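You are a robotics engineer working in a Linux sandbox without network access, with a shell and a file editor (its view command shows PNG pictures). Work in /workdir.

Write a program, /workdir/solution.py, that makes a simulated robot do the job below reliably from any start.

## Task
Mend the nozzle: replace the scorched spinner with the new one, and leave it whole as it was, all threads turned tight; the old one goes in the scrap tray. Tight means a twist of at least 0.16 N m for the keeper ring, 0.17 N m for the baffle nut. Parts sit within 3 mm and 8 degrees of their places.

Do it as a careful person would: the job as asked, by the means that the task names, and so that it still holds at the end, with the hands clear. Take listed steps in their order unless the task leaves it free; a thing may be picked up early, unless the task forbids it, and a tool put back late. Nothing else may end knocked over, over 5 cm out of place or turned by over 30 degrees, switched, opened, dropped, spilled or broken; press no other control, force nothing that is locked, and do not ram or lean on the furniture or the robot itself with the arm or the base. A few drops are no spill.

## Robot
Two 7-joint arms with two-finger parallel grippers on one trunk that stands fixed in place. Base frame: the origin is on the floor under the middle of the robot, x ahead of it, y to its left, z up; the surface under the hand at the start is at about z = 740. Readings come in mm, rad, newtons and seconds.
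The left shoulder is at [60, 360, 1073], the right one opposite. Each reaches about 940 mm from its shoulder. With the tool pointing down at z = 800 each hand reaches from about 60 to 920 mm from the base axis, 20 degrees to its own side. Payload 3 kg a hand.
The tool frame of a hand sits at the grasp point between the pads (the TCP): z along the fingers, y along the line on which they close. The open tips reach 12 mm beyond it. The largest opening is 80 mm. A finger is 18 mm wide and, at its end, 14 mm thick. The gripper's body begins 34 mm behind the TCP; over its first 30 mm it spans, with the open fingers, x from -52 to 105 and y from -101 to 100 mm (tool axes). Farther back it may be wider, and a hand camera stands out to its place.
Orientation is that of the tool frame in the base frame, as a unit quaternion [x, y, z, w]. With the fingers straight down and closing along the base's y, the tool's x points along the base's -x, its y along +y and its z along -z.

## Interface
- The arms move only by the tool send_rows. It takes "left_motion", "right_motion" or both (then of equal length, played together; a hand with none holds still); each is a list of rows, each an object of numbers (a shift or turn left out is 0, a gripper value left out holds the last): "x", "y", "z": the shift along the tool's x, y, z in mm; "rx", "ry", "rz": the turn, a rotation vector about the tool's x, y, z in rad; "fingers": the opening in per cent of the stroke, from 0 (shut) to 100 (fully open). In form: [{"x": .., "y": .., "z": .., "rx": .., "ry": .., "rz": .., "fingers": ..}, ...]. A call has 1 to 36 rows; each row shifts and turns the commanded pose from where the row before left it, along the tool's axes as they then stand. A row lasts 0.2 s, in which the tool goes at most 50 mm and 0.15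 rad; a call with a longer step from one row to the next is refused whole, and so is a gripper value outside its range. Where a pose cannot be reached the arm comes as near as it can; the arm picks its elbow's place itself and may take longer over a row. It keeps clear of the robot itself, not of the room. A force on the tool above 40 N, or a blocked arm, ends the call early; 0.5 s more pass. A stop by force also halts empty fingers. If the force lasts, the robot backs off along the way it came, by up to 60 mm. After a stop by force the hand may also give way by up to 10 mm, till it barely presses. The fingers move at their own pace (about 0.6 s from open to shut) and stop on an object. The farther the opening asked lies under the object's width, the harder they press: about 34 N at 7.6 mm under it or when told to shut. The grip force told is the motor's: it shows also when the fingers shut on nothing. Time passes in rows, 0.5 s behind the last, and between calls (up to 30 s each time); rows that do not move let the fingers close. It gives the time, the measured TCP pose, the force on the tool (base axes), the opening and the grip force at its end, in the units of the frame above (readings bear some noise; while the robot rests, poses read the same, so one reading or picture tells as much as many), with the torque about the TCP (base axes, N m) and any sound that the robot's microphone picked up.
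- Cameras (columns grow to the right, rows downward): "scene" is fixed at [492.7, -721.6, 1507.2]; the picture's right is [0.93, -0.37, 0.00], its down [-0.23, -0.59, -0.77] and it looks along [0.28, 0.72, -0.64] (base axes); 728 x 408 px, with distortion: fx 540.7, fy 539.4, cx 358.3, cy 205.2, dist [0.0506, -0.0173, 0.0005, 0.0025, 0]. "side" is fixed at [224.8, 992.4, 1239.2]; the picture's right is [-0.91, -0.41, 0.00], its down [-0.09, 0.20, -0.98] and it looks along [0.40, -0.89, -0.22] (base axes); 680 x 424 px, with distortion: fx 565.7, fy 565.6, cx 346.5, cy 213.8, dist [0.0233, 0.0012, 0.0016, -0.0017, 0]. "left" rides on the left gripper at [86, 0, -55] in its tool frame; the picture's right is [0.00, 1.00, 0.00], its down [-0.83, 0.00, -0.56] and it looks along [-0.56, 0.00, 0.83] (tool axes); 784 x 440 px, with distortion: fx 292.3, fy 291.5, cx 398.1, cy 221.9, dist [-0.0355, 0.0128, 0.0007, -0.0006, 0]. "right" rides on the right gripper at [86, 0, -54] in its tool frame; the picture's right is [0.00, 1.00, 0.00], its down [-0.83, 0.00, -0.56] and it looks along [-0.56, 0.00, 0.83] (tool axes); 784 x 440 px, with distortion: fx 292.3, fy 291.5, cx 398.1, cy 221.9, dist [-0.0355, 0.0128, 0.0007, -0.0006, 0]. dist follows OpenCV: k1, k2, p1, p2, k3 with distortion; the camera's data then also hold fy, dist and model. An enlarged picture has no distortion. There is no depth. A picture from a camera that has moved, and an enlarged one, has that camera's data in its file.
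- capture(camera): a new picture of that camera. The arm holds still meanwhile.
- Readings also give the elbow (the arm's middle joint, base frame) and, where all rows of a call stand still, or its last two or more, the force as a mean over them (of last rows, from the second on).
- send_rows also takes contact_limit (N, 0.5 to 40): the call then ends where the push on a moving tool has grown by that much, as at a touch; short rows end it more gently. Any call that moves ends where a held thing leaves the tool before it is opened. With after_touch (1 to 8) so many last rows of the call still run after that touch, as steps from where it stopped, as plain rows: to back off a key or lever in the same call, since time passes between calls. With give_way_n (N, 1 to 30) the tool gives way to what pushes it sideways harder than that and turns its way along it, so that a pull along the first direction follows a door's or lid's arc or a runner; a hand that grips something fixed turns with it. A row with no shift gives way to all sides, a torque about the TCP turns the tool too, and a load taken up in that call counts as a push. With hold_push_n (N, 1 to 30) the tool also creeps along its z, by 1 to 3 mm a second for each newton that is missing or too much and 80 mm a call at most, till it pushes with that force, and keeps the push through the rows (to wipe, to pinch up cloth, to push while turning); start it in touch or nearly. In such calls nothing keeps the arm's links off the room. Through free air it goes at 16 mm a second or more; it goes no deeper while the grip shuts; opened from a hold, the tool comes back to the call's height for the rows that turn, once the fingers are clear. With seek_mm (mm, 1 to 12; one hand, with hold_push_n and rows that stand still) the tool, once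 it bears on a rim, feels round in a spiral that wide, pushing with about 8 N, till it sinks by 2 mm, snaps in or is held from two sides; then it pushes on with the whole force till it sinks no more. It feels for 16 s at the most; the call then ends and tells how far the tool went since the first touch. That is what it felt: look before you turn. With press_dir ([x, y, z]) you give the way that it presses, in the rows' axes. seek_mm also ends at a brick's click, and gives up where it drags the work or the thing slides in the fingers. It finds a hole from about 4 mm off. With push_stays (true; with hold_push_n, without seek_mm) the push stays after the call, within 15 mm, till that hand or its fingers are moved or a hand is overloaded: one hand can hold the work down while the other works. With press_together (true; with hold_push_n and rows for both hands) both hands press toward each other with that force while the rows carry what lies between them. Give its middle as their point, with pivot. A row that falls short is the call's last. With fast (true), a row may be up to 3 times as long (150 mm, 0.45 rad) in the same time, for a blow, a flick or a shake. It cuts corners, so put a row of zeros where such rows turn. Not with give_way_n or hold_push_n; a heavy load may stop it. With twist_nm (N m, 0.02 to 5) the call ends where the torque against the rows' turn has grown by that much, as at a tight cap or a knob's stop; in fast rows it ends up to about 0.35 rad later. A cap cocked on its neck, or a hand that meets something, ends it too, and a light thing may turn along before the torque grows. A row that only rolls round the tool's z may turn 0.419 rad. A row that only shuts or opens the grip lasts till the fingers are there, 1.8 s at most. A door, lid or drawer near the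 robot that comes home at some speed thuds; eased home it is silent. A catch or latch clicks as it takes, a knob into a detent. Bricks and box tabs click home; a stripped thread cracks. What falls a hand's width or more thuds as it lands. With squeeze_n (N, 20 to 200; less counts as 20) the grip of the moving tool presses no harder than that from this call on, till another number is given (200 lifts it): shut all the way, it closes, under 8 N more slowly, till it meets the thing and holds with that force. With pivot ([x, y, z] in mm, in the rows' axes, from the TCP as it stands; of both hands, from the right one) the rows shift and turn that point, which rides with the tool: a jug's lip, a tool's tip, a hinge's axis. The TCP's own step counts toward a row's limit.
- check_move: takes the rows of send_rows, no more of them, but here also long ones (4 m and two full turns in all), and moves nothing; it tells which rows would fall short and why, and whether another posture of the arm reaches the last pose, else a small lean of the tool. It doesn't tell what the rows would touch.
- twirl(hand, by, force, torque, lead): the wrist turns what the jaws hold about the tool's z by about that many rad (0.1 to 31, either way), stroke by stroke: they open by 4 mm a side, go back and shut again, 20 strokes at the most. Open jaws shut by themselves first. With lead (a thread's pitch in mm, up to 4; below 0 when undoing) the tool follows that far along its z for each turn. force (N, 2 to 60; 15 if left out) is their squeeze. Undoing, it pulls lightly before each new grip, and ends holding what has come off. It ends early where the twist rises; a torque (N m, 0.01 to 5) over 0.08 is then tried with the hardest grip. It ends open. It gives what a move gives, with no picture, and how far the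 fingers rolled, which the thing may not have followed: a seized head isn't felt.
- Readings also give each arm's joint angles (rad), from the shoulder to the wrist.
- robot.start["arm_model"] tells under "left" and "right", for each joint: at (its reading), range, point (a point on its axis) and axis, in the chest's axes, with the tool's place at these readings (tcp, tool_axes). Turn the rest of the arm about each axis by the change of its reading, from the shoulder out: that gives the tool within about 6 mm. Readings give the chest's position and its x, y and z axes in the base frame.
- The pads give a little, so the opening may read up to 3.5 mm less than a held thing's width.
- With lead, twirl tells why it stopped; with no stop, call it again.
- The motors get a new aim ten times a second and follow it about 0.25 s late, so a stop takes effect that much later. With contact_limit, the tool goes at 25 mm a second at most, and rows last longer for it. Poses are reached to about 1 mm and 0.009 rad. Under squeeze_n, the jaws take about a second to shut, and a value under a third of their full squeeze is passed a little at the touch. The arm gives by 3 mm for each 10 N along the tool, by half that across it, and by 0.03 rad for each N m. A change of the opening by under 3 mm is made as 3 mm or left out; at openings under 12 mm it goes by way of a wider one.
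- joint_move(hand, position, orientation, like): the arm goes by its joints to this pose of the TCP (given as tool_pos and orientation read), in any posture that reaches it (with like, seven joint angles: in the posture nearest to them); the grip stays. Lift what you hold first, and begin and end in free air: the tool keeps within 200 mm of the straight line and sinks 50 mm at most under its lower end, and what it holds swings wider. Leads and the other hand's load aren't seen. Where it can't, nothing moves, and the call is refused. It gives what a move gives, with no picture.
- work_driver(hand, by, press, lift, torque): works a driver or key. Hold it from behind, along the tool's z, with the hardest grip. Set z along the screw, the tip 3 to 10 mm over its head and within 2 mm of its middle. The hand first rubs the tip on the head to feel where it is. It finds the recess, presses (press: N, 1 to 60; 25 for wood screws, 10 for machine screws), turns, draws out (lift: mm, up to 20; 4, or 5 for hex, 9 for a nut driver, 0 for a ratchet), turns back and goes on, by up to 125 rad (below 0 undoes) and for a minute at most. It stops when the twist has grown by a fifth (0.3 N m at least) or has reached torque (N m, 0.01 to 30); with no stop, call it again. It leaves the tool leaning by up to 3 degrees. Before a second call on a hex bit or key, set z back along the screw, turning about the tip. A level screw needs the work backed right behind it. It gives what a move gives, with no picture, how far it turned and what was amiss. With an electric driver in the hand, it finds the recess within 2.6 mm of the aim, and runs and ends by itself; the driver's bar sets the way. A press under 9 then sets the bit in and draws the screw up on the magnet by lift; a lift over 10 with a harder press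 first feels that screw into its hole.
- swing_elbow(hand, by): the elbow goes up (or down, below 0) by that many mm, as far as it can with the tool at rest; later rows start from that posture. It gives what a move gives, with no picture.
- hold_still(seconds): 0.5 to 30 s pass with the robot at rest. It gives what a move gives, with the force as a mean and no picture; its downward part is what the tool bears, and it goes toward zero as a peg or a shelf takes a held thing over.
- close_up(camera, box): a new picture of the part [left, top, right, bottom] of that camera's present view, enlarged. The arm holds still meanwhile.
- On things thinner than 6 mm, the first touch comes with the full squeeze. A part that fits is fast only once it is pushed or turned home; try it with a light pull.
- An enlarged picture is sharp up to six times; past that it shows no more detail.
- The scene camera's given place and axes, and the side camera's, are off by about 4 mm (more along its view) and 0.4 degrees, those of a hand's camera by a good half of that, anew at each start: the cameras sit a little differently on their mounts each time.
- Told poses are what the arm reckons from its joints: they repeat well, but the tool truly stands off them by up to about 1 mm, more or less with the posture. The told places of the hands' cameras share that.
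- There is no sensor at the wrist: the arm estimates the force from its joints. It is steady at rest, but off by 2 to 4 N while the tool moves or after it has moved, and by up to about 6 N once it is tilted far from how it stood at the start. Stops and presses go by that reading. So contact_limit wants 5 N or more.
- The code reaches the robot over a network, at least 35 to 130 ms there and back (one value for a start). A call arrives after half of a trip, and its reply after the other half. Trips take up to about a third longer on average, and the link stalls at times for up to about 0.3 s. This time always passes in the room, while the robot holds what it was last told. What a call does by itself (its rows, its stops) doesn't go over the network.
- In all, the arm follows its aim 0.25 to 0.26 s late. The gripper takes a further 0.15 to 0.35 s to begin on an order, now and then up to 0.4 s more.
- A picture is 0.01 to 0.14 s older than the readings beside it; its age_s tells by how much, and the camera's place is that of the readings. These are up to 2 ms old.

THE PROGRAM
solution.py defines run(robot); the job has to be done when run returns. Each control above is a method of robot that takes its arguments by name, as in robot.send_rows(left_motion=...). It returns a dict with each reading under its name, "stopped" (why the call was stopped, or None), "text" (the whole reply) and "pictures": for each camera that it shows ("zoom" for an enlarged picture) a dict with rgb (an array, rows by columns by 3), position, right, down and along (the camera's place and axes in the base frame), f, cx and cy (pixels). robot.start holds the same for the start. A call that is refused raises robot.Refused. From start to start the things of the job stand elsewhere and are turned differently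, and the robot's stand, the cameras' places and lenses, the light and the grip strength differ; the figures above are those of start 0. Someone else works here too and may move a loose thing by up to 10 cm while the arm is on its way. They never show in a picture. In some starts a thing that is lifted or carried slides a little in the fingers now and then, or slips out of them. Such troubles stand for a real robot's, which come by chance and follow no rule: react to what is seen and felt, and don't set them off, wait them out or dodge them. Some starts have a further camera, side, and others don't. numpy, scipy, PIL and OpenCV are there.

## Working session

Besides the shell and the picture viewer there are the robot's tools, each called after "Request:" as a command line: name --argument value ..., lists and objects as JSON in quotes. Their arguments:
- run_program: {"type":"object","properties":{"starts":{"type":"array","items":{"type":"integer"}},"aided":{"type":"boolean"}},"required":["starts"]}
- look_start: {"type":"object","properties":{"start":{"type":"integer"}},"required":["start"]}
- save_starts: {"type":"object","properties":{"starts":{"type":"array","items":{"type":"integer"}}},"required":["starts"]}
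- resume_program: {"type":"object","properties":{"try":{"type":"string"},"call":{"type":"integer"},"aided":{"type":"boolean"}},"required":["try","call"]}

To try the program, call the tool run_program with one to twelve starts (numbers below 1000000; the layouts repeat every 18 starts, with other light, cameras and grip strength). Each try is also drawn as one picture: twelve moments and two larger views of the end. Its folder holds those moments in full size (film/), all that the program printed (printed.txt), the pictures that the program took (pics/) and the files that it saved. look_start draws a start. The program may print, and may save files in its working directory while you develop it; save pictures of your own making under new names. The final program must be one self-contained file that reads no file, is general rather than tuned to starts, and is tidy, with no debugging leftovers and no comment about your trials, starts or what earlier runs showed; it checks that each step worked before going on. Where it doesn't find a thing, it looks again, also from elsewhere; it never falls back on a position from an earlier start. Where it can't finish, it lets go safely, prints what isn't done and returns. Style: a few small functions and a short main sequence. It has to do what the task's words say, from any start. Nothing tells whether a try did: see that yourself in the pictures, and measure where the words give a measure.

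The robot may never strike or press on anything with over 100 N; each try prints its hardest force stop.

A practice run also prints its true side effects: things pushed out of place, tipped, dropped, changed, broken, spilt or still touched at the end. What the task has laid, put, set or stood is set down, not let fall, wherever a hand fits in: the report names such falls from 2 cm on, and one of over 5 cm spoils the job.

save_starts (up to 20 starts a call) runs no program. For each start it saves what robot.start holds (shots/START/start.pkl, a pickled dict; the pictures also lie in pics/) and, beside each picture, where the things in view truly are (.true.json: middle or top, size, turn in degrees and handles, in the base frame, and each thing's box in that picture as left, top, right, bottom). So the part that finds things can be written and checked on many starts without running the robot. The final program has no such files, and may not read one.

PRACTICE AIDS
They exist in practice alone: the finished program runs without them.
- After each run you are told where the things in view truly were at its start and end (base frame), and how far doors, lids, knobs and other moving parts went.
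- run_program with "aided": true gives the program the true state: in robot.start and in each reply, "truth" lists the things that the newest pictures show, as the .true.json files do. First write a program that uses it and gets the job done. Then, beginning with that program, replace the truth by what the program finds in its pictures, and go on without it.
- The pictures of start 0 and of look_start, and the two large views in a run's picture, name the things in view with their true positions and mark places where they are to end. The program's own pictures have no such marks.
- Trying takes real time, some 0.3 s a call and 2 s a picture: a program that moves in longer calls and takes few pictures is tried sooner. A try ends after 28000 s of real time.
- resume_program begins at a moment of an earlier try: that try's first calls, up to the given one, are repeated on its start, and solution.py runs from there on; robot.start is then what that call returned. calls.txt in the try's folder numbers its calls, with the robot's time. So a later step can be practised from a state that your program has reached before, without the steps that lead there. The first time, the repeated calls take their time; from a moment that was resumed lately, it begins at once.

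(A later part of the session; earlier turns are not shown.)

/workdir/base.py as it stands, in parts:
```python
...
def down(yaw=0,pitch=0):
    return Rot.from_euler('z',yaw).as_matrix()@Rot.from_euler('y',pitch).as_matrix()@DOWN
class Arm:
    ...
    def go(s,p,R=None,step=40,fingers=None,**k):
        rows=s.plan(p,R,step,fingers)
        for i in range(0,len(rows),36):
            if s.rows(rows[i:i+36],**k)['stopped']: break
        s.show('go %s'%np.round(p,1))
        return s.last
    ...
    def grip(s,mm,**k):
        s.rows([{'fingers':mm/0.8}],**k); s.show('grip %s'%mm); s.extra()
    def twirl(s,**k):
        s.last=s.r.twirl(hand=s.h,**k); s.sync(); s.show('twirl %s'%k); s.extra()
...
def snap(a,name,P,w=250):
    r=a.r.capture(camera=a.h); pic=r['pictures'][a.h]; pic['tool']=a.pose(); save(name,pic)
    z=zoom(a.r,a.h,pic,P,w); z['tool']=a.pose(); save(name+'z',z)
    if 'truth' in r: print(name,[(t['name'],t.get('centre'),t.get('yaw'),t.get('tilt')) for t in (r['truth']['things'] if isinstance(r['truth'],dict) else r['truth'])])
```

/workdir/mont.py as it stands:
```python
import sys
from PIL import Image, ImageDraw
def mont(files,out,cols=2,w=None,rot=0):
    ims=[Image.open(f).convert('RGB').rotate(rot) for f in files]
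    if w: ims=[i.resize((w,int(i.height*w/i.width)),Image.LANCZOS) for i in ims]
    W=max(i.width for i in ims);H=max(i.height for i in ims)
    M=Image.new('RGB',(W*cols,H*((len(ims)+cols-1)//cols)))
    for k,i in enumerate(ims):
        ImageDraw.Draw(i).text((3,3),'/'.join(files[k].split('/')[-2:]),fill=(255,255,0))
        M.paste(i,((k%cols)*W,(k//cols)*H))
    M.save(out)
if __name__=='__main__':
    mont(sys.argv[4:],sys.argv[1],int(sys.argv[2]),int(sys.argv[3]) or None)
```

Request:
run_program --starts '[0]' --aided true

```text
start 0: the program ran to its end; ended at 61 s after 38 calls; force stops 0; side effects: none; picture: runs/004_start0/film.png
truly, at the start (base frame, mm): spinner middle [686.0, -49.0, 748.0], turned -42.0 degrees; baffle disc middle [760.0, -190.0, 909.0], turned -20.0 degrees; keeper ring middle [760.0, -190.0, 897.0], turned -20.0 degrees; baffle nut middle [760.0, -190.0, 919.0], turned -20.0 degrees; rubber bumper middle [760.0, -190.0, 883.0], turned -20.0 degrees; scrap top [828.0, -35.0, 744.0], turned 116.0 degrees
truly, at the end (base frame, mm): spinner middle [686.0, -49.0, 748.0], turned -42.0 degrees; baffle disc middle [760.0, -190.0, 909.0], turned -20.0 degrees; keeper ring middle [760.0, -190.0, 897.0], turned -20.0 degrees; baffle nut middle [760.0, -190.0, 920.0], turned -35.0 degrees; rubber bumper middle [600.0, -330.0, 767.0], turned -20.0 degrees; scorched spinner middle [760.0, -190.0, 888.0], turned -20.0 degrees; scrap top [828.0, -35.0, 744.0], turned 116.0 degrees; scrap tray middle [828.0, -35.0, 755.0], turned 116.0 degrees; leaflet middle [1074.0, -185.0, 873.0], turned -94.0 degrees
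, 0.1, 2.8] T [0.25, 0.3, 0.08] gap 79.6 0.1 stop None
b2 [('spinner', [686.0, -49.0, 748.0], -42.0, 0), ('baffle disc', [760.0, -190.0, 909.0], -20.0, 0), ('keeper ring', [760.0, -190.0, 897.0], -20.0, 0), ('baffle nut', [760.0, -190.0, 919.0], -20.0, 0), ('rubber bumper', [600.0, -330.0, 767.0], -20.0, 0), ('scrap', None, 116.0, None), ('scrap tray', [828.0, -35.0, 755.0], 116.0, 0)]
go [ 600. -330.  980.] | t 30.1 p [ 599.5 -330.   980.2] yaw -0.000 tilt [0.002 0.   ] F [0.5, 1.7, -0.3] T [-0.21, 0.2, 0.23] gap 79.6 0.0 stop None
go [ 760. -190.  960.] | t 31.9 p [ 760.2 -189.8  960.4] yaw -0.000 tilt [-0.002 -0.002] F [-1.1, 0.5, 0.1] T [-0.09, 0.1, 0.08] gap 79.6 0.0 stop None
n0 [('spinner', [686.0, -49.0, 748.0], -42.0, 0), ('baffle disc', [760.0, -190.0, 909.0], -20.0, 0), ('keeper ring', [760.0, -190.0, 897.0], -20.0, 0), ('baffle nut', [760.0, -190.0, 919.0], -20.0, 0), ('rubber bumper', [600.0, -330.0, 767.0], -20.0, 0), ('scorched spinner', [760.0, -190.0, 888.0], -20.0, 0), ('scrap', None, 116.0, None), ('scrap tray', [828.0, -35.0, 755.0], 116.0, 0), ('leaflet', [1074.0, -185.0, 873.0], -94.0, 0)]
go [ 760. -190.  927.] | t 33.9 p [ 760.2 -190.2  927.3] yaw -0.000 tilt [0. 0.] F [-0.8, 0.3, 1.1] T [-0.14, -0.05, 0.13] gap 39.6 0.0 stop None
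grip 0 | t 35.1 p [ 760.2 -189.9  927.3] yaw -0.000 tilt [ 0.    -0.002] F [-1.1, 1.1, 1.2] T [-0.05, -0.13, 0.13] gap 23.6 34.3 stop None
n1 [('spinner', [686.0, -49.0, 748.0], -42.0, 0), ('baffle disc', [760.0, -190.0, 909.0], -20.0, 0), ('keeper ring', [760.0, -190.0, 897.0], -20.0, 0), ('baffle nut', [760.0, -190.0, 919.0], -20.0, 0), ('rubber bumper', [600.0, -330.0, 767.0], -20.0, 0), ('scorched spinner', [760.0, -190.0, 888.0], -20.0, 0), ('scrap', None, 116.0, None), ('scrap tray', [828.0, -35.0, 755.0], 116.0, 0), ('leaflet', [1074.0, -185.0, 873.0], -94.0, 0)]
twirl {'by': -6, 'lead': -1.0, 'force': 30} | t 60.1 p [ 759.4 -189.8  928.2] yaw 2.857 tilt [0.002 0.016] F [0.6, 1.2, 1.5] T [0.0, 0.23, 0.19] gap 37.7 0.2 stop None
   >> fingers rolled: -6.004 / strokes: 3
n2 [('spinner', [686.0, -49.0, 748.0], -42.0, 0), ('baffle disc', [760.0, -190.0, 909.0], -20.0, 0), ('keeper ring', [760.0, -190.0, 897.0], -20.0, 0), ('baffle nut', [760.0, -190.0, 920.0], -35.0, 0), ('rubber bumper', [600.0, -330.0, 767.0], -20.0, 0), ('scorched spinner', [760.0, -190.0, 888.0], -20.0, 0), ('scrap', None, 116.0, None), ('scrap tray', [828.0, -35.0, 755.0], 116.0, 0), ('leaflet', [1074.0, -185.0, 873.0], -94.0, 0)]
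```

```bash
cd /workdir; d=$(ls -d runs/* | tail -1); cut -c1-420 $d/printed.txt; cat $d/calls.txt | tail -8; python3 -c "
from mont import mont
d='$d/'
mont([d+f+'.png' for f in ['b0z','b1z','b2z','n0z','n1z','n2z']],'pics/a.png',2,None,180)
"
```

```text
go [ 760. -190.  960.] | t 2.8 p [ 760.1 -189.7  959.8] yaw -0.000 tilt [-0.002  0.   ] F [0.7, 0.3, 2.6] T [-0.01, 0.27, -0.05] gap 80.0 0.1 stop None
go [ 760. -190.  898.] | t 4.2 p [ 760.1 -190.1  898.2] yaw -0.000 tilt [0. 0.] F [1.6, 0.4, 2.0] T [-0.02, 0.42, 0.24] gap 80.0 0.0 stop None
grip 0 | t 5.9 p [ 760.1 -190.   898.1] yaw -0.000 tilt [0. 0.] F [2.3, 0.2, 2.4] T [0.01, 0.43, 0.17] gap 58.6 33.5 stop None
b0 [('spinner', [686.0, -49.0, 748.0], -42.0, 0), ('baffle disc', [760.0, -190.0, 909.0], -20.0, 0), ('keeper ring', [760.0, -190.0, 897.0], -20.0, 0), ('baffle nut', [760.0, -190.0, 919.0], -20.0, 0), ('rubber bumper', [760.0, -190.0, 883.0], -20.0, 0), ('scrap', None, 116.0, None), ('scrap tray', [828.0, -35.0, 755.0], 116.0, 0), ('leaflet', [1074.0, -185.0, 873.0], -94.0, 0)]
go [ 760. -190.  901.] | t 7.4 p [ 760.1 -190.   898.1] yaw -0.000 tilt [0. 0.] F [3.7, 0.7, -4.1] T [0.02, 0.36, 0.16] gap 58.6 33.6 stop None
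go [ 760. -190.  904.] | t 8.3 p [ 760.3 -189.9  904.7] yaw -0.000 tilt [0.002 0.   ] F [2.2, 1.4, 1.9] T [-0.12, 0.3, 0.06] gap 58.6 34.3 stop None
   >> heard: pop
go [ 760. -190.  907.] | t 9.1 p [ 760.2 -189.8  907.4] yaw -0.000 tilt [0. 0.] F [1.7, -0.8, -1.6] T [0.16, 0.37, 0.22] gap 58.6 33.9 stop None
go [ 760. -190.  910.] | t 9.9 p [ 760.3 -190.   910.1] yaw -0.000 tilt [0. 0.] F [0.9, 1.7, -1.0] T [-0.12, 0.17, 0.13] gap 58.6 34.4 stop None
go [ 760. -190.  913.] | t 10.8 p [ 760.2 -189.9  913.1] yaw -0.000 tilt [0. 0.] F [0.3, 1.5, 0.0] T [-0.2, 0.26, 0.07] gap 58.6 33.6 stop None
go [ 760. -190.  916.] | t 11.6 p [ 760.2 -190.   916. ] yaw -0.000 tilt [0. 0.] F [0.6, 1.2, 0.0] T [-0.06, 0.18, 0.04] gap 58.6 33.8 stop None
go [ 760. -190.  919.] | t 12.4 p [ 760.  -190.   918.9] yaw -0.000 tilt [0. 0.] F [0.8, 0.2, -0.5] T [-0.01, 0.18, -0.01] gap 58.6 34.0 stop None
go [ 760. -190.  922.] | t 13.2 p [ 759.9 -190.   922.4] yaw -0.000 tilt [0. 0.] F [0.0, -0.5, -2.0] T [0.06, 0.19, -0.03] gap 58.6 33.9 stop None
go [ 760. -190.  925.] | t 14.0 p [ 760.  -190.   925.1] yaw -0.000 tilt [0. 0.] F [2.4, 0.4, 0.8] T [0.14, 0.46, 0.04] gap 58.6 34.0 stop None
go [ 760. -190.  928.] | t 14.8 p [ 760. -190.  928.] yaw -0.000 tilt [0. 0.] F [3.4, -1.5, -0.2] T [0.17, 0.64, 0.12] gap 58.6 34.4 stop None
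go [ 760. -190.  931.] | t 15.6 p [ 760.  -190.1  931.7] yaw -0.000 tilt [0. 0.] F [-0.5, 0.8, 0.1] T [-0.06, 0.03, -0.04] gap 58.6 34.2 stop None
go [ 760. -190.  934.] | t 16.4 p [ 759.9 -190.   934.4] yaw -0.000 tilt [0. 0.] F [0.0, 2.1, 0.0] T [-0.24, 0.04, 0.15] gap 58.6 34.2 stop None
go [ 760. -190.  994.] | t 17.8 p [ 759.3 -190.3  994.1] yaw -0.000 tilt [0. 0.] F [2.1, 1.0, 0.2] T [-0.12, 0.41, 0.19] gap 58.6 33.5 stop None
b1 [('spinner', [686.0, -49.0, 748.0], -42.0, 0), ('baffle disc', [760.0, -190.0, 909.0], -20.0, 0), ('keeper ring', [760.0, -190.0, 897.0], -20.0, 0), ('baffle nut', [760.0, -190.0, 919.0], -20.0, 0), ('rubber bumper', [759.0, -190.0, 979.0], -20.0, 0), ('scorched spinner', [760.0, -190.0, 888.0], -20.0, 0), ('scrap', None, 116.0, None), ('scrap tray', [828.0, -35.0, 755.0], 116.0, 0), ('leaflet', [1074.0, -185.0, 8
go [ 600. -330.  994.] | t 21.0 p [ 599.9 -329.4  994. ] yaw -0.000 tilt [0. 0.] F [0.9, 1.3, 2.0] T [-0.16, 0.35, 0.18] gap 58.6 34.1 stop None
go [ 600. -330.  795.] | t 23.5 p [ 599.9 -330.3  795.6] yaw -0.000 tilt [0. 0.] F [1.6, 0.6, 2.1] T [0.08, 0.43, 0.13] gap 58.6 33.7 stop None
go [ 600. -330.  770.] | t 25.5 p [ 599.8 -330.4  782. ] yaw -0.000 tilt [0. 0.] F [3.5, -0.7, 1.9] T [0.1, 0.61, 0.15] gap 58.6 34.5 stop stopped in row 7 (right hand): the force on the tool changed by as much as was asked; the commanded pose now lies on the row's line, as far along as the tool got
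   >> stopped in row 7 (right hand): the force on the tool changed by as much as was asked; the commanded pose now lies on the row's line, as far along as the tool got
grip 80 | t 26.9 p [ 599.8 -330.3  782. ] yaw -0.000 tilt [0. 0.] F [3.6, -0.7, 2.1] T [0.11, 0.6, 0.15] gap 79.6 0.1 stop None
go [ 600. -330.  840.] | t 27.9 p [ 599.3 -330.   839.9] yaw -0.000 tilt [0. 0.] F [0.7, 0.1, 2.8] T [0.25, 0.3, 0.08] gap 79.6 0.1 stop None
b2 [('spinner', [686.0, -49.0, 748.0], -42.0, 0), ('baffle disc', [760.0, -190.0, 909.0], -20.0, 0), ('keeper ring', [760.0, -190.0, 897.0], -20.0, 0), ('baffle nut', [760.0, -190.0, 919.0], -20.0, 0), ('rubber bumper', [600.0, -330.0, 767.0], -20.0, 0), ('scrap', None, 116.0, None), ('scrap tray', [828.0, -35.0, 755.0], 116.0, 0)]
go [ 600. -330.  980.] | t 30.1 p [ 599.5 -330.   980.2] yaw -0.000 tilt [0.002 0.   ] F [0.5, 1.7, -0.3] T [-0.21, 0.2, 0.23] gap 79.6 0.0 stop None
go [ 760. -190.  960.] | t 31.9 p [ 760.2 -189.8  960.4] yaw -0.000 tilt [-0.002 -0.002] F [-1.1, 0.5, 0.1] T [-0.09, 0.1, 0.08] gap 79.6 0.0 stop None
n0 [('spinner', [686.0, -49.0, 748.0], -42.0, 0), ('baffle disc', [760.0, -190.0, 909.0], -20.0, 0), ('keeper ring', [760.0, -190.0, 897.0], -20.0, 0), ('baffle nut', [760.0, -190.0, 919.0], -20.0, 0), ('rubber bumper', [600.0, -330.0, 767.0], -20.0, 0), ('scorched spinner', [760.0, -190.0, 888.0], -20.0, 0), ('scrap', None, 116.0, None), ('scrap tray', [828.0, -35.0, 755.0], 116.0, 0), ('leaflet', [1074.0, -185.0, 8
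go [ 760. -190.  927.] | t 33.9 p [ 760.2 -190.2  927.3] yaw -0.000 tilt [0. 0.] F [-0.8, 0.3, 1.1] T [-0.14, -0.05, 0.13] gap 39.6 0.0 stop None
grip 0 | t 35.1 p [ 760.2 -189.9  927.3] yaw -0.000 tilt [ 0.    -0.002] F [-1.1, 1.1, 1.2] T [-0.05, -0.13, 0.13] gap 23.6 34.3 stop None
n1 [('spinner', [686.0, -49.0, 748.0], -42.0, 0), ('baffle disc', [760.0, -190.0, 909.0], -20.0, 0), ('keeper ring', [760.0, -190.0, 897.0], -20.0, 0), ('baffle nut', [760.0, -190.0, 919.0], -20.0, 0), ('rubber bumper', [600.0, -330.0, 767.0], -20.0, 0), ('scorched spinner', [760.0, -190.0, 888.0], -20.0, 0), ('scrap', None, 116.0, None), ('scrap tray', [828.0, -35.0, 755.0], 116.0, 0), ('leaflet', [1074.0, -185.0, 8
twirl {'by': -6, 'lead': -1.0, 'force': 30} | t 60.1 p [ 759.4 -189.8  928.2] yaw 2.857 tilt [0.002 0.016] F [0.6, 1.2, 1.5] T [0.0, 0.23, 0.19] gap 37.7 0.2 stop None
   >> fingers rolled: -6.004 / strokes: 3
n2 [('spinner', [686.0, -49.0, 748.0], -42.0, 0), ('baffle disc', [760.0, -190.0, 909.0], -20.0, 0), ('keeper ring', [760.0, -190.0, 897.0], -20.0, 0), ('baffle nut', [760.0, -190.0, 920.0], -35.0, 0), ('rubber bumper', [600.0, -330.0, 767.0], -20.0, 0), ('scorched spinner', [760.0, -190.0, 888.0], -20.0, 0), ('scrap', None, 116.0, None), ('scrap tray', [828.0, -35.0, 755.0], 116.0, 0), ('leaflet', [1074.0, -185.0, 8
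31 32.3 s close_up
32 33.9 s send_rows
33 35.1 s send_rows
34 35.2 s capture
35 35.5 s close_up
36 60.1 s twirl
37 60.2 s capture
38 60.5 s close_up
```

View /workdir/pics/a.png

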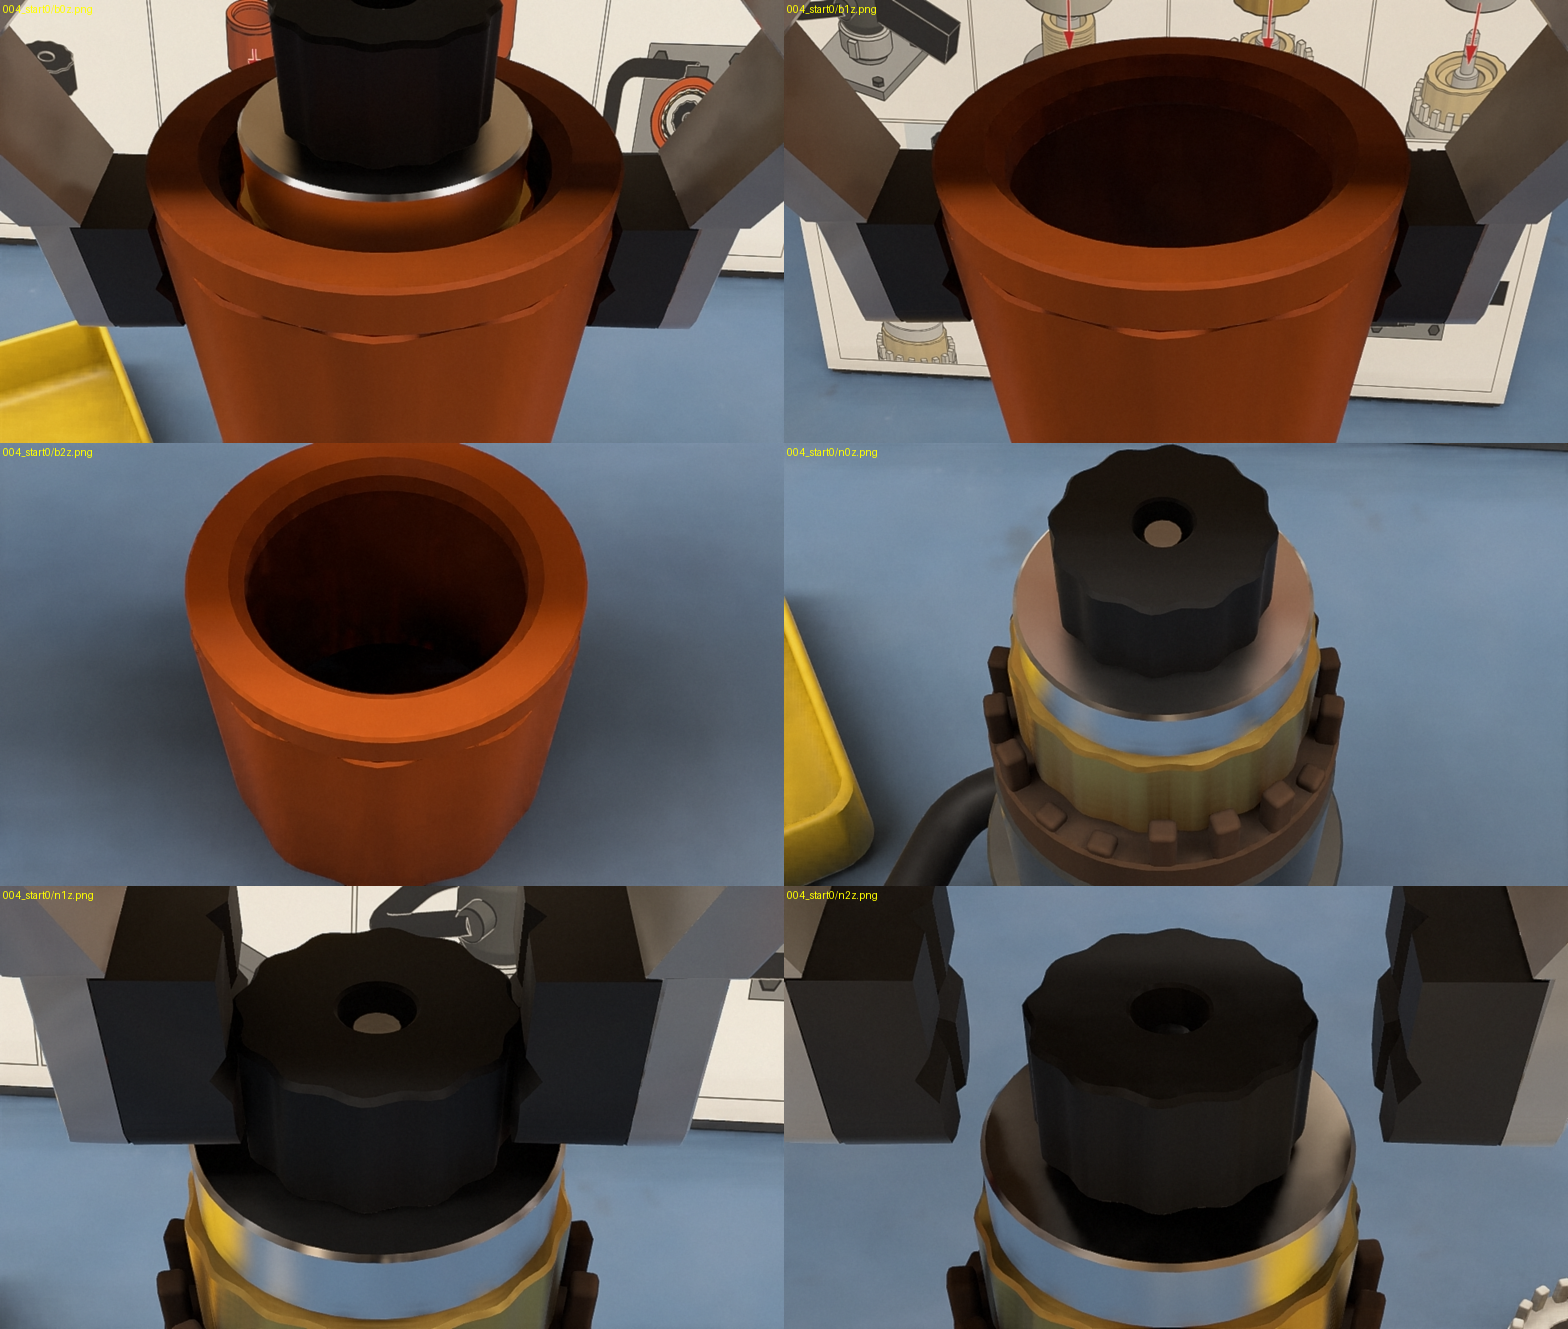

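```bash
cd /workdir; python3 - <<'E'
s=open('base.py').read()
s=s.replace("""    if 'truth' in r: print(name,[(t['name'],t.get('centre'),t.get('yaw'),t.get('tilt')) for t in (r['truth']['things'] if isinstance(r['truth'],dict) else r['truth'])])""",
"""    if 'truth' in r:
        T=(r['truth']['things'] if isinstance(r['truth'],dict) else r['truth'])
        pickle.dump(T,open(name+'_truth.pkl','wb'))
        print(name,[(t['name'][:9],*[int(v) for v in t.get('centre')],int(t.get('yaw')),t.get('tilt')) for t in T if 'centre' in t and np.linalg.norm(np.array(t['centre'])-P)<40])""")
open('base.py','w').write(s)
E
cat > e3.py <<'E'
def run(robot):
    a=Arm(robot,'right')
    N=np.array([760,-190,0.]); Z=np.array([0,0,1.]); D=down(0)
    a.twirl(by=-31,lead=-1.0,force=30)
    snap(a,'n3',N+915*Z,200)
    if a.last['right_finger_force']<5:
        a.twirl(by=-31,lead=-1.0,force=30)
        snap(a,'n4',N+915*Z,200)
    a.go(a.cp+20*Z,step=5)
    snap(a,'n5',N+925*Z,200)
E
cat base.py e3.py > solution.py
```

```text
(no output)
```

Request:
resume_program --try "004_start0" --call 38 --aided true

```text
start 0: the program ran to its end; ended at 213 s after 9 calls; force stops 0; side effects: fn nut is still touched; picture: runs/005_start0/film.png
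truly, at the start (base frame, mm): spinner middle [686.0, -49.0, 748.0], turned -42.0 degrees; baffle disc middle [760.0, -190.0, 909.0], turned -20.0 degrees; keeper ring middle [760.0, -190.0, 897.0], turned -20.0 degrees; baffle nut middle [760.0, -190.0, 919.0], turned -20.0 degrees; rubber bumper middle [760.0, -190.0, 883.0], turned -20.0 degrees; scrap top [828.0, -35.0, 744.0], turned 116.0 degrees
truly, at the end (base frame, mm): spinner middle [686.0, -49.0, 748.0], turned -42.0 degrees; baffle disc middle [760.0, -190.0, 909.0], turned -20.0 degrees; keeper ring middle [760.0, -190.0, 897.0], turned -20.0 degrees; baffle nut middle [760.0, -190.0, 950.0], turned 29.0 degrees; rubber bumper middle [600.0, -330.0, 767.0], turned -20.0 degrees; scorched spinner middle [760.0, -190.0, 888.0], turned -20.0 degrees; scrap top [828.0, -35.0, 744.0], turned 116.0 degrees; scrap tray middle [828.0, -35.0, 755.0], turned 116.0 degrees; leaflet middle [1074.0, -185.0, 873.0], turned -94.0 degrees
twirl {'by': -31, 'lead': -1.0, 'force': 30} | t 136.2 p [ 759.9 -189.9  931. ] yaw -2.366 tilt [-0.006  0.009] F [0.4, 0.6, 0.4] T [-0.03, 0.22, 0.14] gap 37.6 0.1 stop None
   >> fingers rolled: -16.755 / strokes: 6
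n3 [('baffle di', 760, -190, 909, -20, 0), ('keeper ri', 760, -190, 897, -20, 0), ('baffle nu', 760, -190, 923, -151, 0), ('scorched ', 760, -190, 888, -20, 0)]
twirl {'by': -31, 'lead': -1.0, 'force': 30} | t 210.4 p [ 759.3 -190.6  939.3] yaw -2.366 tilt [ 0.005 -0.002] F [2.1, 0.1, 0.5] T [-0.1, 0.51, 0.1] gap 23.6 28.1 stop it has come off its thread and is still held
   >> fingers rolled: -15.708 / strokes: 6 / stopped: it has come off its thread and is still held
n4 [('baffle di', 760, -190, 909, -20, 0), ('keeper ri', 760, -190, 897, -20, 0), ('baffle nu', 760, -190, 931, 29, 1), ('scorched ', 760, -190, 888, -20, 0)]
go [ 759.3 -190.6  959.3] | t 212.4 p [ 759.3 -190.9  958.6] yaw -2.368 tilt [ 0.005 -0.002] F [0.3, 0.4, -2.4] T [0.01, 0.18, 0.01] gap 23.6 29.1 stop None
n5 [('baffle di', 760, -190, 909, -20, 0), ('keeper ri', 760, -190, 897, -20, 0), ('baffle nu', 760, -190, 950, 29, 1), ('scorched ', 760, -190, 888, -20, 0)]
```

```bash
cd /workdir; d=$(ls -d runs/* | tail -1); ls $d; python3 mont.py pics/a.png 2 0 $d/n?z.png
```

```text
calls.txt
film
film.png
n3.pkl
n3.png
n3_truth.pkl
n3z.pkl
n3z.png
n4.pkl
n4.png
n4_truth.pkl
n4z.pkl
n4z.png
n5.pkl
n5.png
n5_truth.pkl
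n5z.pkl
n5z.png
pics
printed.txt
solution.py
```

View /workdir/pics/a.png

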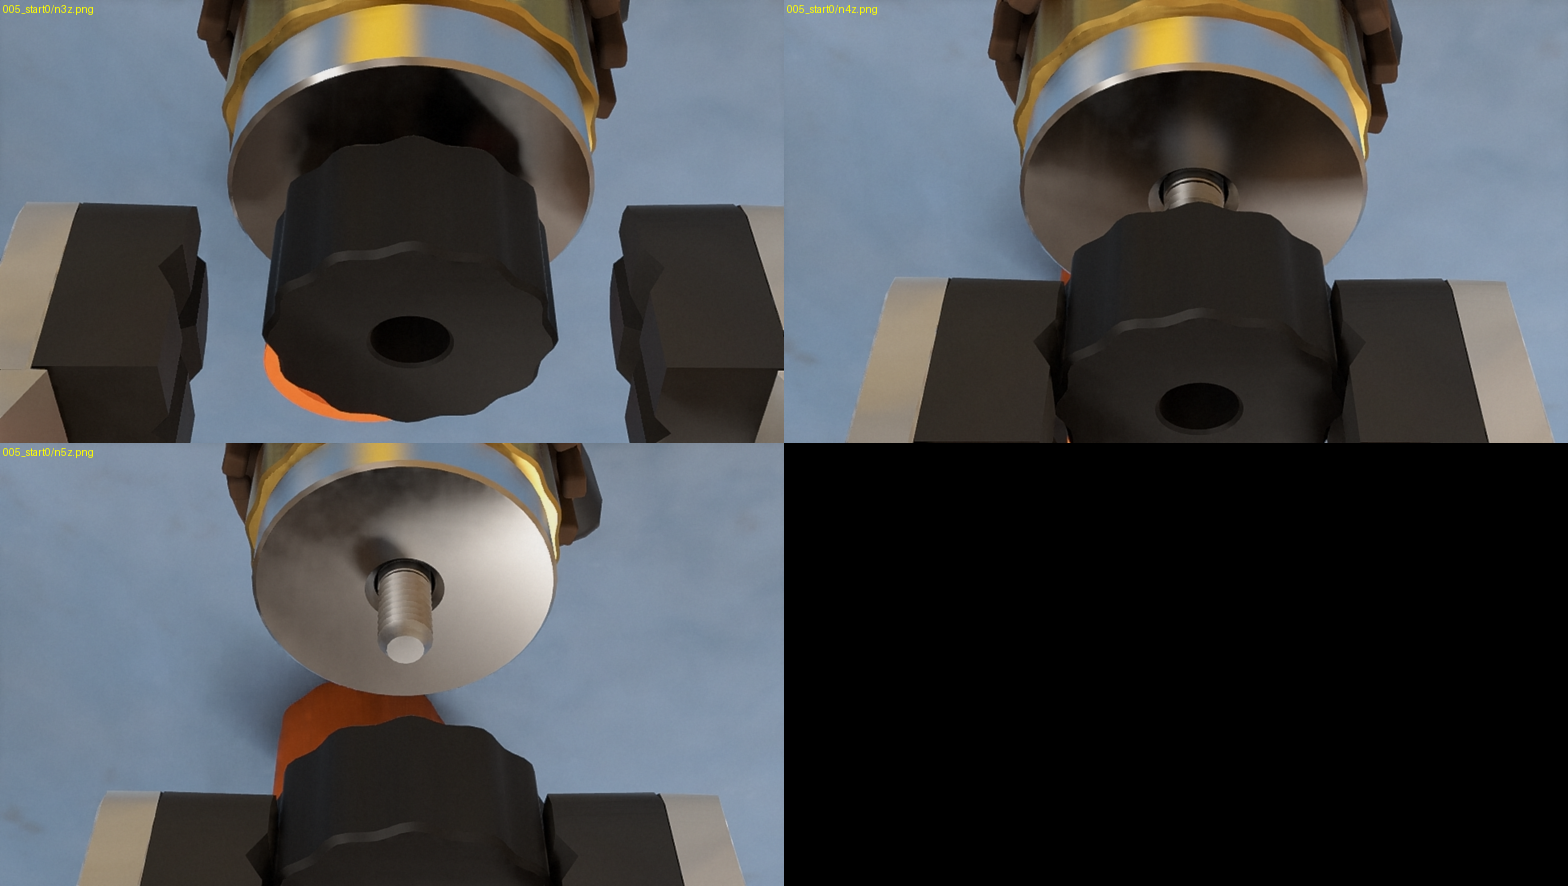

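```bash
cd /workdir; cat > e4.py <<'E'
def run(robot):
    a=Arm(robot,'right')
    N=np.array([760,-190,0.]); Z=np.array([0,0,1.]); D=down(0)
    def put(P,h,name):
        P=np.array([*P,0.])
        a.go(P+a.cp[2]*Z,D); a.go(P+(h+8)*Z); snap(a,name+'_h',a.cp-8*Z,250); a.go(P+(h-5)*Z,step=2,contact_limit=6)
        a.grip(a.last['right_finger_gap']+12); a.go(a.cp+35*Z); snap(a,name+'_t',P+748*Z,200); a.go(P+960*Z)
    put([600,-230],754,'nut')
    a.go(N+940*Z,fingers=62); snap(a,'d0',N+910*Z,200)
    a.go(N+918*Z,step=10); a.grip(0,squeeze_n=40);snap(a,'d1',N+910*Z,220)
    a.go(N+960*Z,step=5); snap(a,'d2',N+900*Z,200)
    put([600,-150],753,'disc')
    a.go(N+935*Z,fingers=65); snap(a,'k0',N+900*Z,200)
    a.go(N+909.5*Z,step=10); a.grip(0,squeeze_n=40);snap(a,'k1',N+900*Z,220)
    for i in range(4):
        a.twirl(by=-31,lead=-1.5,force=30)
        snap(a,'k2%d'%i,N+900*Z,220)
        if a.last['stopped']: break
E
cat base.py e4.py > solution.py; tail -3 runs/005_start0/calls.txt
```

```text
45 212.4 s send_rows
46 212.6 s capture
47 212.9 s close_up
```

Request:
resume_program --try "005_start0" --call 47 --aided true

```text
start 0: the program ran to its end; ended at 248 s after 40 calls; force stops 4, the hardest at 56 N; side effects: fn nut on the floor; picture: runs/006_start0/film.png
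truly, at the start (base frame, mm): spinner middle [686.0, -49.0, 748.0], turned -42.0 degrees; baffle disc middle [760.0, -190.0, 909.0], turned -20.0 degrees; keeper ring middle [760.0, -190.0, 897.0], turned -20.0 degrees; baffle nut middle [760.0, -190.0, 919.0], turned -20.0 degrees; rubber bumper middle [760.0, -190.0, 883.0], turned -20.0 degrees; scrap top [828.0, -35.0, 744.0], turned 116.0 degrees
truly, at the end (base frame, mm): spinner middle [686.0, -49.0, 748.0], turned -42.0 degrees; baffle disc middle [760.0, -190.0, 909.0], turned -31.0 degrees; keeper ring middle [760.0, -190.0, 897.0], turned -20.0 degrees; baffle nut middle [-184.0, -367.0, 13.0], turned -44.0 degrees; rubber bumper middle [600.0, -330.0, 767.0], turned -20.0 degrees; scorched spinner middle [760.0, -190.0, 888.0], turned -20.0 degrees; scrap top [828.0, -35.0, 744.0], turned 116.0 degrees; scrap tray middle [828.0, -35.0, 755.0], turned 116.0 degrees; leaflet middle [1074.0, -185.0, 873.0], turned -94.0 degrees
)]
go [ 600. -150.  748.] | t 235.6 p [ 729.4 -197.4  924.7] yaw -1.793 tilt [0.025 0.007] F [1.9, 1.2, 3.4] T [-0.1, 0.39, 0.14] gap 0.0 0.1 stop stopped in row 4 (right hand): the force on the tool changed by as much as was asked; the commanded pose now lies on the row's line, as far along as the tool got
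grip 12.0 | t 236.6 p [ 730.  -197.6  924.7] yaw -1.792 tilt [0.023 0.   ] F [-0.7, 0.4, 3.9] T [-0.15, 0.14, 0.22] gap 11.8 0.1 stop None
   >> stops so far: 2, the hardest at 51 N
go [ 729.4 -197.4  959.7] | t 237.4 p [ 730.  -197.6  958. ] yaw -1.792 tilt [0.023 0.   ] F [2.5, -0.1, 0.9] T [0.04, 0.52, 0.2] gap 12.0 0.0 stop None
disc_t []
go [ 600. -150.  960.] | t 239.5 p [ 600.9 -150.8  959.5] yaw -1.793 tilt [ 0.025 -0.003] F [1.7, -1.2, 0.5] T [0.18, 0.32, 0.05] gap 12.0 0.0 stop None
go [ 760. -190.  935.] | t 241.1 p [ 737.  -184.1  937.8] yaw -1.791 tilt [0.015 0.004] F [0.8, -0.5, 1.8] T [-0.08, 0.09, 0.16] gap 52.0 0.0 stop None
k0 [('baffle di', 761, -190, 909, -33, 0), ('keeper ri', 760, -190, 897, -20, 0), ('scorched ', 760, -190, 888, -20, 0)]
go [ 760.  -190.   909.5] | t 243.0 p [ 737.4 -183.9  924. ] yaw -1.793 tilt [ 0.038 -0.   ] F [0.4, -0.3, 24.4] T [-0.16, -0.38, 0.23] gap 52.1 0.3 stop None
grip 0 | t 244.0 p [ 753.2 -187.6  924.7] yaw -1.790 tilt [0.057 0.002] F [25.6, 3.9, -1.4] T [-0.1, 0.26, 0.18] gap 19.2 34.0 stop stopped in row 1 (right hand): the force on the tool passed its limit at 56 N (the readings are from after the stop); the commanded pose is now the measured one
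   >> stops so far: 3, the hardest at 56 N / stopped in row 1 (right hand): the force on the tool passed its limit at 56 N (the readings are from after the stop); the commanded pose is now the measured one
k1 [('baffle di', 761, -190, 909, -33, 1), ('keeper ri', 760, -190, 897, -20, 0), ('scorched ', 760, -190, 888, -20, 0)]
twirl {'by': -31, 'lead': -1.5, 'force': 30} | t 247.2 p [ 759.5 -189.3  925.9] yaw -1.800 tilt [0.065 0.005] F [10.8, 2.0, -0.3] T [-0.21, 0.27, 0.23] gap 5.9 13.6 stop the force on the tool passed its limit at 41 N (the readings are from after the stop); the commanded pose is now the measured one
   >> stops so far: 4, the hardest at 56 N / stopped: the force on the tool passed its limit at 41 N (the readings are from after the stop); the commanded pose is now the measured one / fingers rolled: 0.0 / strokes: 0
k20 [('baffle di', 760, -190, 909, -31, 0), ('keeper ri', 760, -190, 897, -20, 0), ('scorched ', 760, -190, 888, -20, 0)]
```

```bash
cd /workdir; d=$(ls -d runs/* | tail -1); cat $d/printed.txt | head -30; tail -1 $d/calls.txt; python3 mont.py pics/a.png 3 640 $d/*z.png
```

```text
go [ 600.  -230.   958.4] | t 214.5 p [ 720.1 -200.8  958.7] yaw -1.782 tilt [0.003 0.003] F [0.4, 0.1, 1.8] T [-0.01, 0.1, 0.03] gap 23.6 29.5 stop None
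go [ 600. -230.  762.] | t 215.7 p [ 721.4 -199.8  924.1] yaw -1.783 tilt [0.025 0.007] F [0.6, 0.8, 7.8] T [-0.12, 0.04, 0.0] gap 23.6 29.1 stop stopped in row 3 (right hand): the force on the tool passed its limit at 51 N (the readings are from after the stop); the commanded pose is now the measured one
nut_h [('baffle nu', 722, -199, 916, 62, 1)]
go [ 600. -230.  749.] | t 217.6 p [ 721.3 -199.7  924.2] yaw -1.786 tilt [0.021 0.002] F [-1.2, -3.3, 4.1] T [0.05, 0.18, 0.04] gap 23.6 29.0 stop stopped in row 3 (right hand): the force on the tool changed by as much as was asked; the commanded pose now lies on the row's line, as far along as the tool got
grip 35.6 | t 218.6 p [ 721.2 -198.8  924.4] yaw -1.786 tilt [0.024 0.002] F [-2.8, -0.9, 4.9] T [-0.15, 0.14, 0.11] gap 35.3 0.0 stop None
   >> heard: thud / stops so far: 1, the hardest at 51 N
go [ 721.3 -199.7  959.2] | t 219.4 p [ 722.  -199.7  958. ] yaw -1.788 tilt [0.022 0.002] F [1.8, 0.6, 2.3] T [-0.16, 0.42, 0.04] gap 35.6 0.1 stop None
nut_t []
go [ 600. -230.  960.] | t 221.5 p [ 601.  -230.5  959.9] yaw -1.788 tilt [0.029 0.003] F [1.1, 1.3, 0.1] T [-0.01, 0.26, 0.18] gap 35.6 0.2 stop None
go [ 760. -190.  940.] | t 223.1 p [ 729.1 -197.7  943.6] yaw -1.786 tilt [0.021 0.002] F [0.6, 0.1, 1.3] T [0.04, 0.28, 0.19] gap 49.6 0.1 stop None
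d0 [('baffle di', 761, -190, 909, -19, 0), ('keeper ri', 760, -190, 897, -20, 0), ('scorched ', 760, -190, 888, -20, 0)]
go [ 760. -190.  918.] | t 225.0 p [ 728.4 -197.7  924.5] yaw -1.786 tilt [0.029 0.003] F [0.1, 1.1, 9.8] T [-0.19, 0.12, 0.2] gap 49.5 0.0 stop None
grip 0 | t 226.4 p [ 728.8 -198.6  924.5] yaw -1.790 tilt [0.025 0.01 ] F [3.2, -2.1, 8.2] T [0.11, 0.22, 0.1] gap 0.0 26.9 stop None
   >> stops so far: 1, the hardest at 51 N
d1 [('baffle di', 760, -190, 910, -34, 5), ('keeper ri', 760, -190, 897, -20, 0), ('scorched ', 760, -190, 888, -20, 0)]
go [ 760. -190.  960.] | t 230.2 p [ 728.9 -197.8  963.3] yaw -1.789 tilt [0.021 0.006] F [0.8, -1.5, 2.2] T [0.08, 0.19, 0.02] gap 0.0 26.2 stop None
d2 [('baffle di', 760, -190, 909, -33, 0), ('keeper ri', 760, -190, 897, -20, 0), ('scorched ', 760, -190, 888, -20, 0)]
go [ 600. -150.  960.] | t 232.4 p [ 728.9 -197.8  963.4] yaw -1.789 tilt [0.019 0.008] F [0.8, -1.5, 2.2] T [0.08, 0.19, 0.02] gap 0.0 26.5 stop None
go [ 600. -150.  761.] | t 233.5 p [ 729.4 -197.4  924.7] yaw -1.790 tilt [0.023 0.003] F [-0.6, -0.7, 4.6] T [0.16, 0.22, 0.19] gap 9.7 0.1 stop stopped in row 3 (right hand): the force on the tool passed its limit at 40 N (the readings are from after the stop); the commanded pose is now the measured one
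disc_h [('baffle di', 759, -190, 909, -34, 1), ('keeper ri', 760, -190, 897, -20, 0)]
go [ 600. -150.  748.] | t 235.6 p [ 729.4 -197.4  924.7] yaw -1.793 tilt [0.025 0.007] F [1.9, 1.2, 3.4] T [-0.1, 0.39, 0.14] gap 0.0 0.1 stop stopped in row 4 (right hand): the force on the tool changed by as much as was asked; the commanded pose now lies on the row's line, as far along as the tool got
grip 12.0 | t 236.6 p [ 730.  -197.6  924.7] yaw -1.792 tilt [0.023 0.   ] F [-0.7, 0.4, 3.9] T [-0.15, 0.14, 0.22] gap 11.8 0.1 stop None
   >> stops so far: 2, the hardest at 51 N
go [ 729.4 -197.4  959.7] | t 237.4 p [ 730.  -197.6  958. ] yaw -1.792 tilt [0.023 0.   ] F [2.5, -0.1, 0.9] T [0.04, 0.52, 0.2] gap 12.0 0.0 stop None
disc_t []
go [ 600. -150.  960.] | t 239.5 p [ 600.9 -150.8  959.5] yaw -1.793 tilt [ 0.025 -0.003] F [1.7, -1.2, 0.5] T [0.18, 0.32, 0.05] gap 12.0 0.0 stop None
go [ 760. -190.  935.] | t 241.1 p [ 737.  -184.1  937.8] yaw -1.791 tilt [0.015 0.004] F [0.8, -0.5, 1.8] T [-0.08, 0.09, 0.16] gap 52.0 0.0 stop None
k0 [('baffle di', 761, -190, 909, -33, 0), ('keeper ri', 760, -190, 897, -20, 0), ('scorched ', 760, -190, 888, -20, 0)]
go [ 760.  -190.   909.5] | t 243.0 p [ 737.4 -183.9  924. ] yaw -1.793 tilt [ 0.038 -0.   ] F [0.4, -0.3, 24.4] T [-0.16, -0.38, 0.23] gap 52.1 0.3 stop None
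grip 0 | t 244.0 p [ 753.2 -187.6  924.7] yaw -1.790 tilt [0.057 0.002] F [25.6, 3.9, -1.4] T [-0.1, 0.26, 0.18] gap 19.2 34.0 stop stopped in row 1 (right hand): the force on the tool passed its limit at 56 N (the readings are from after the stop); the commanded pose is now the measured one
87 247.6 s close_up
```

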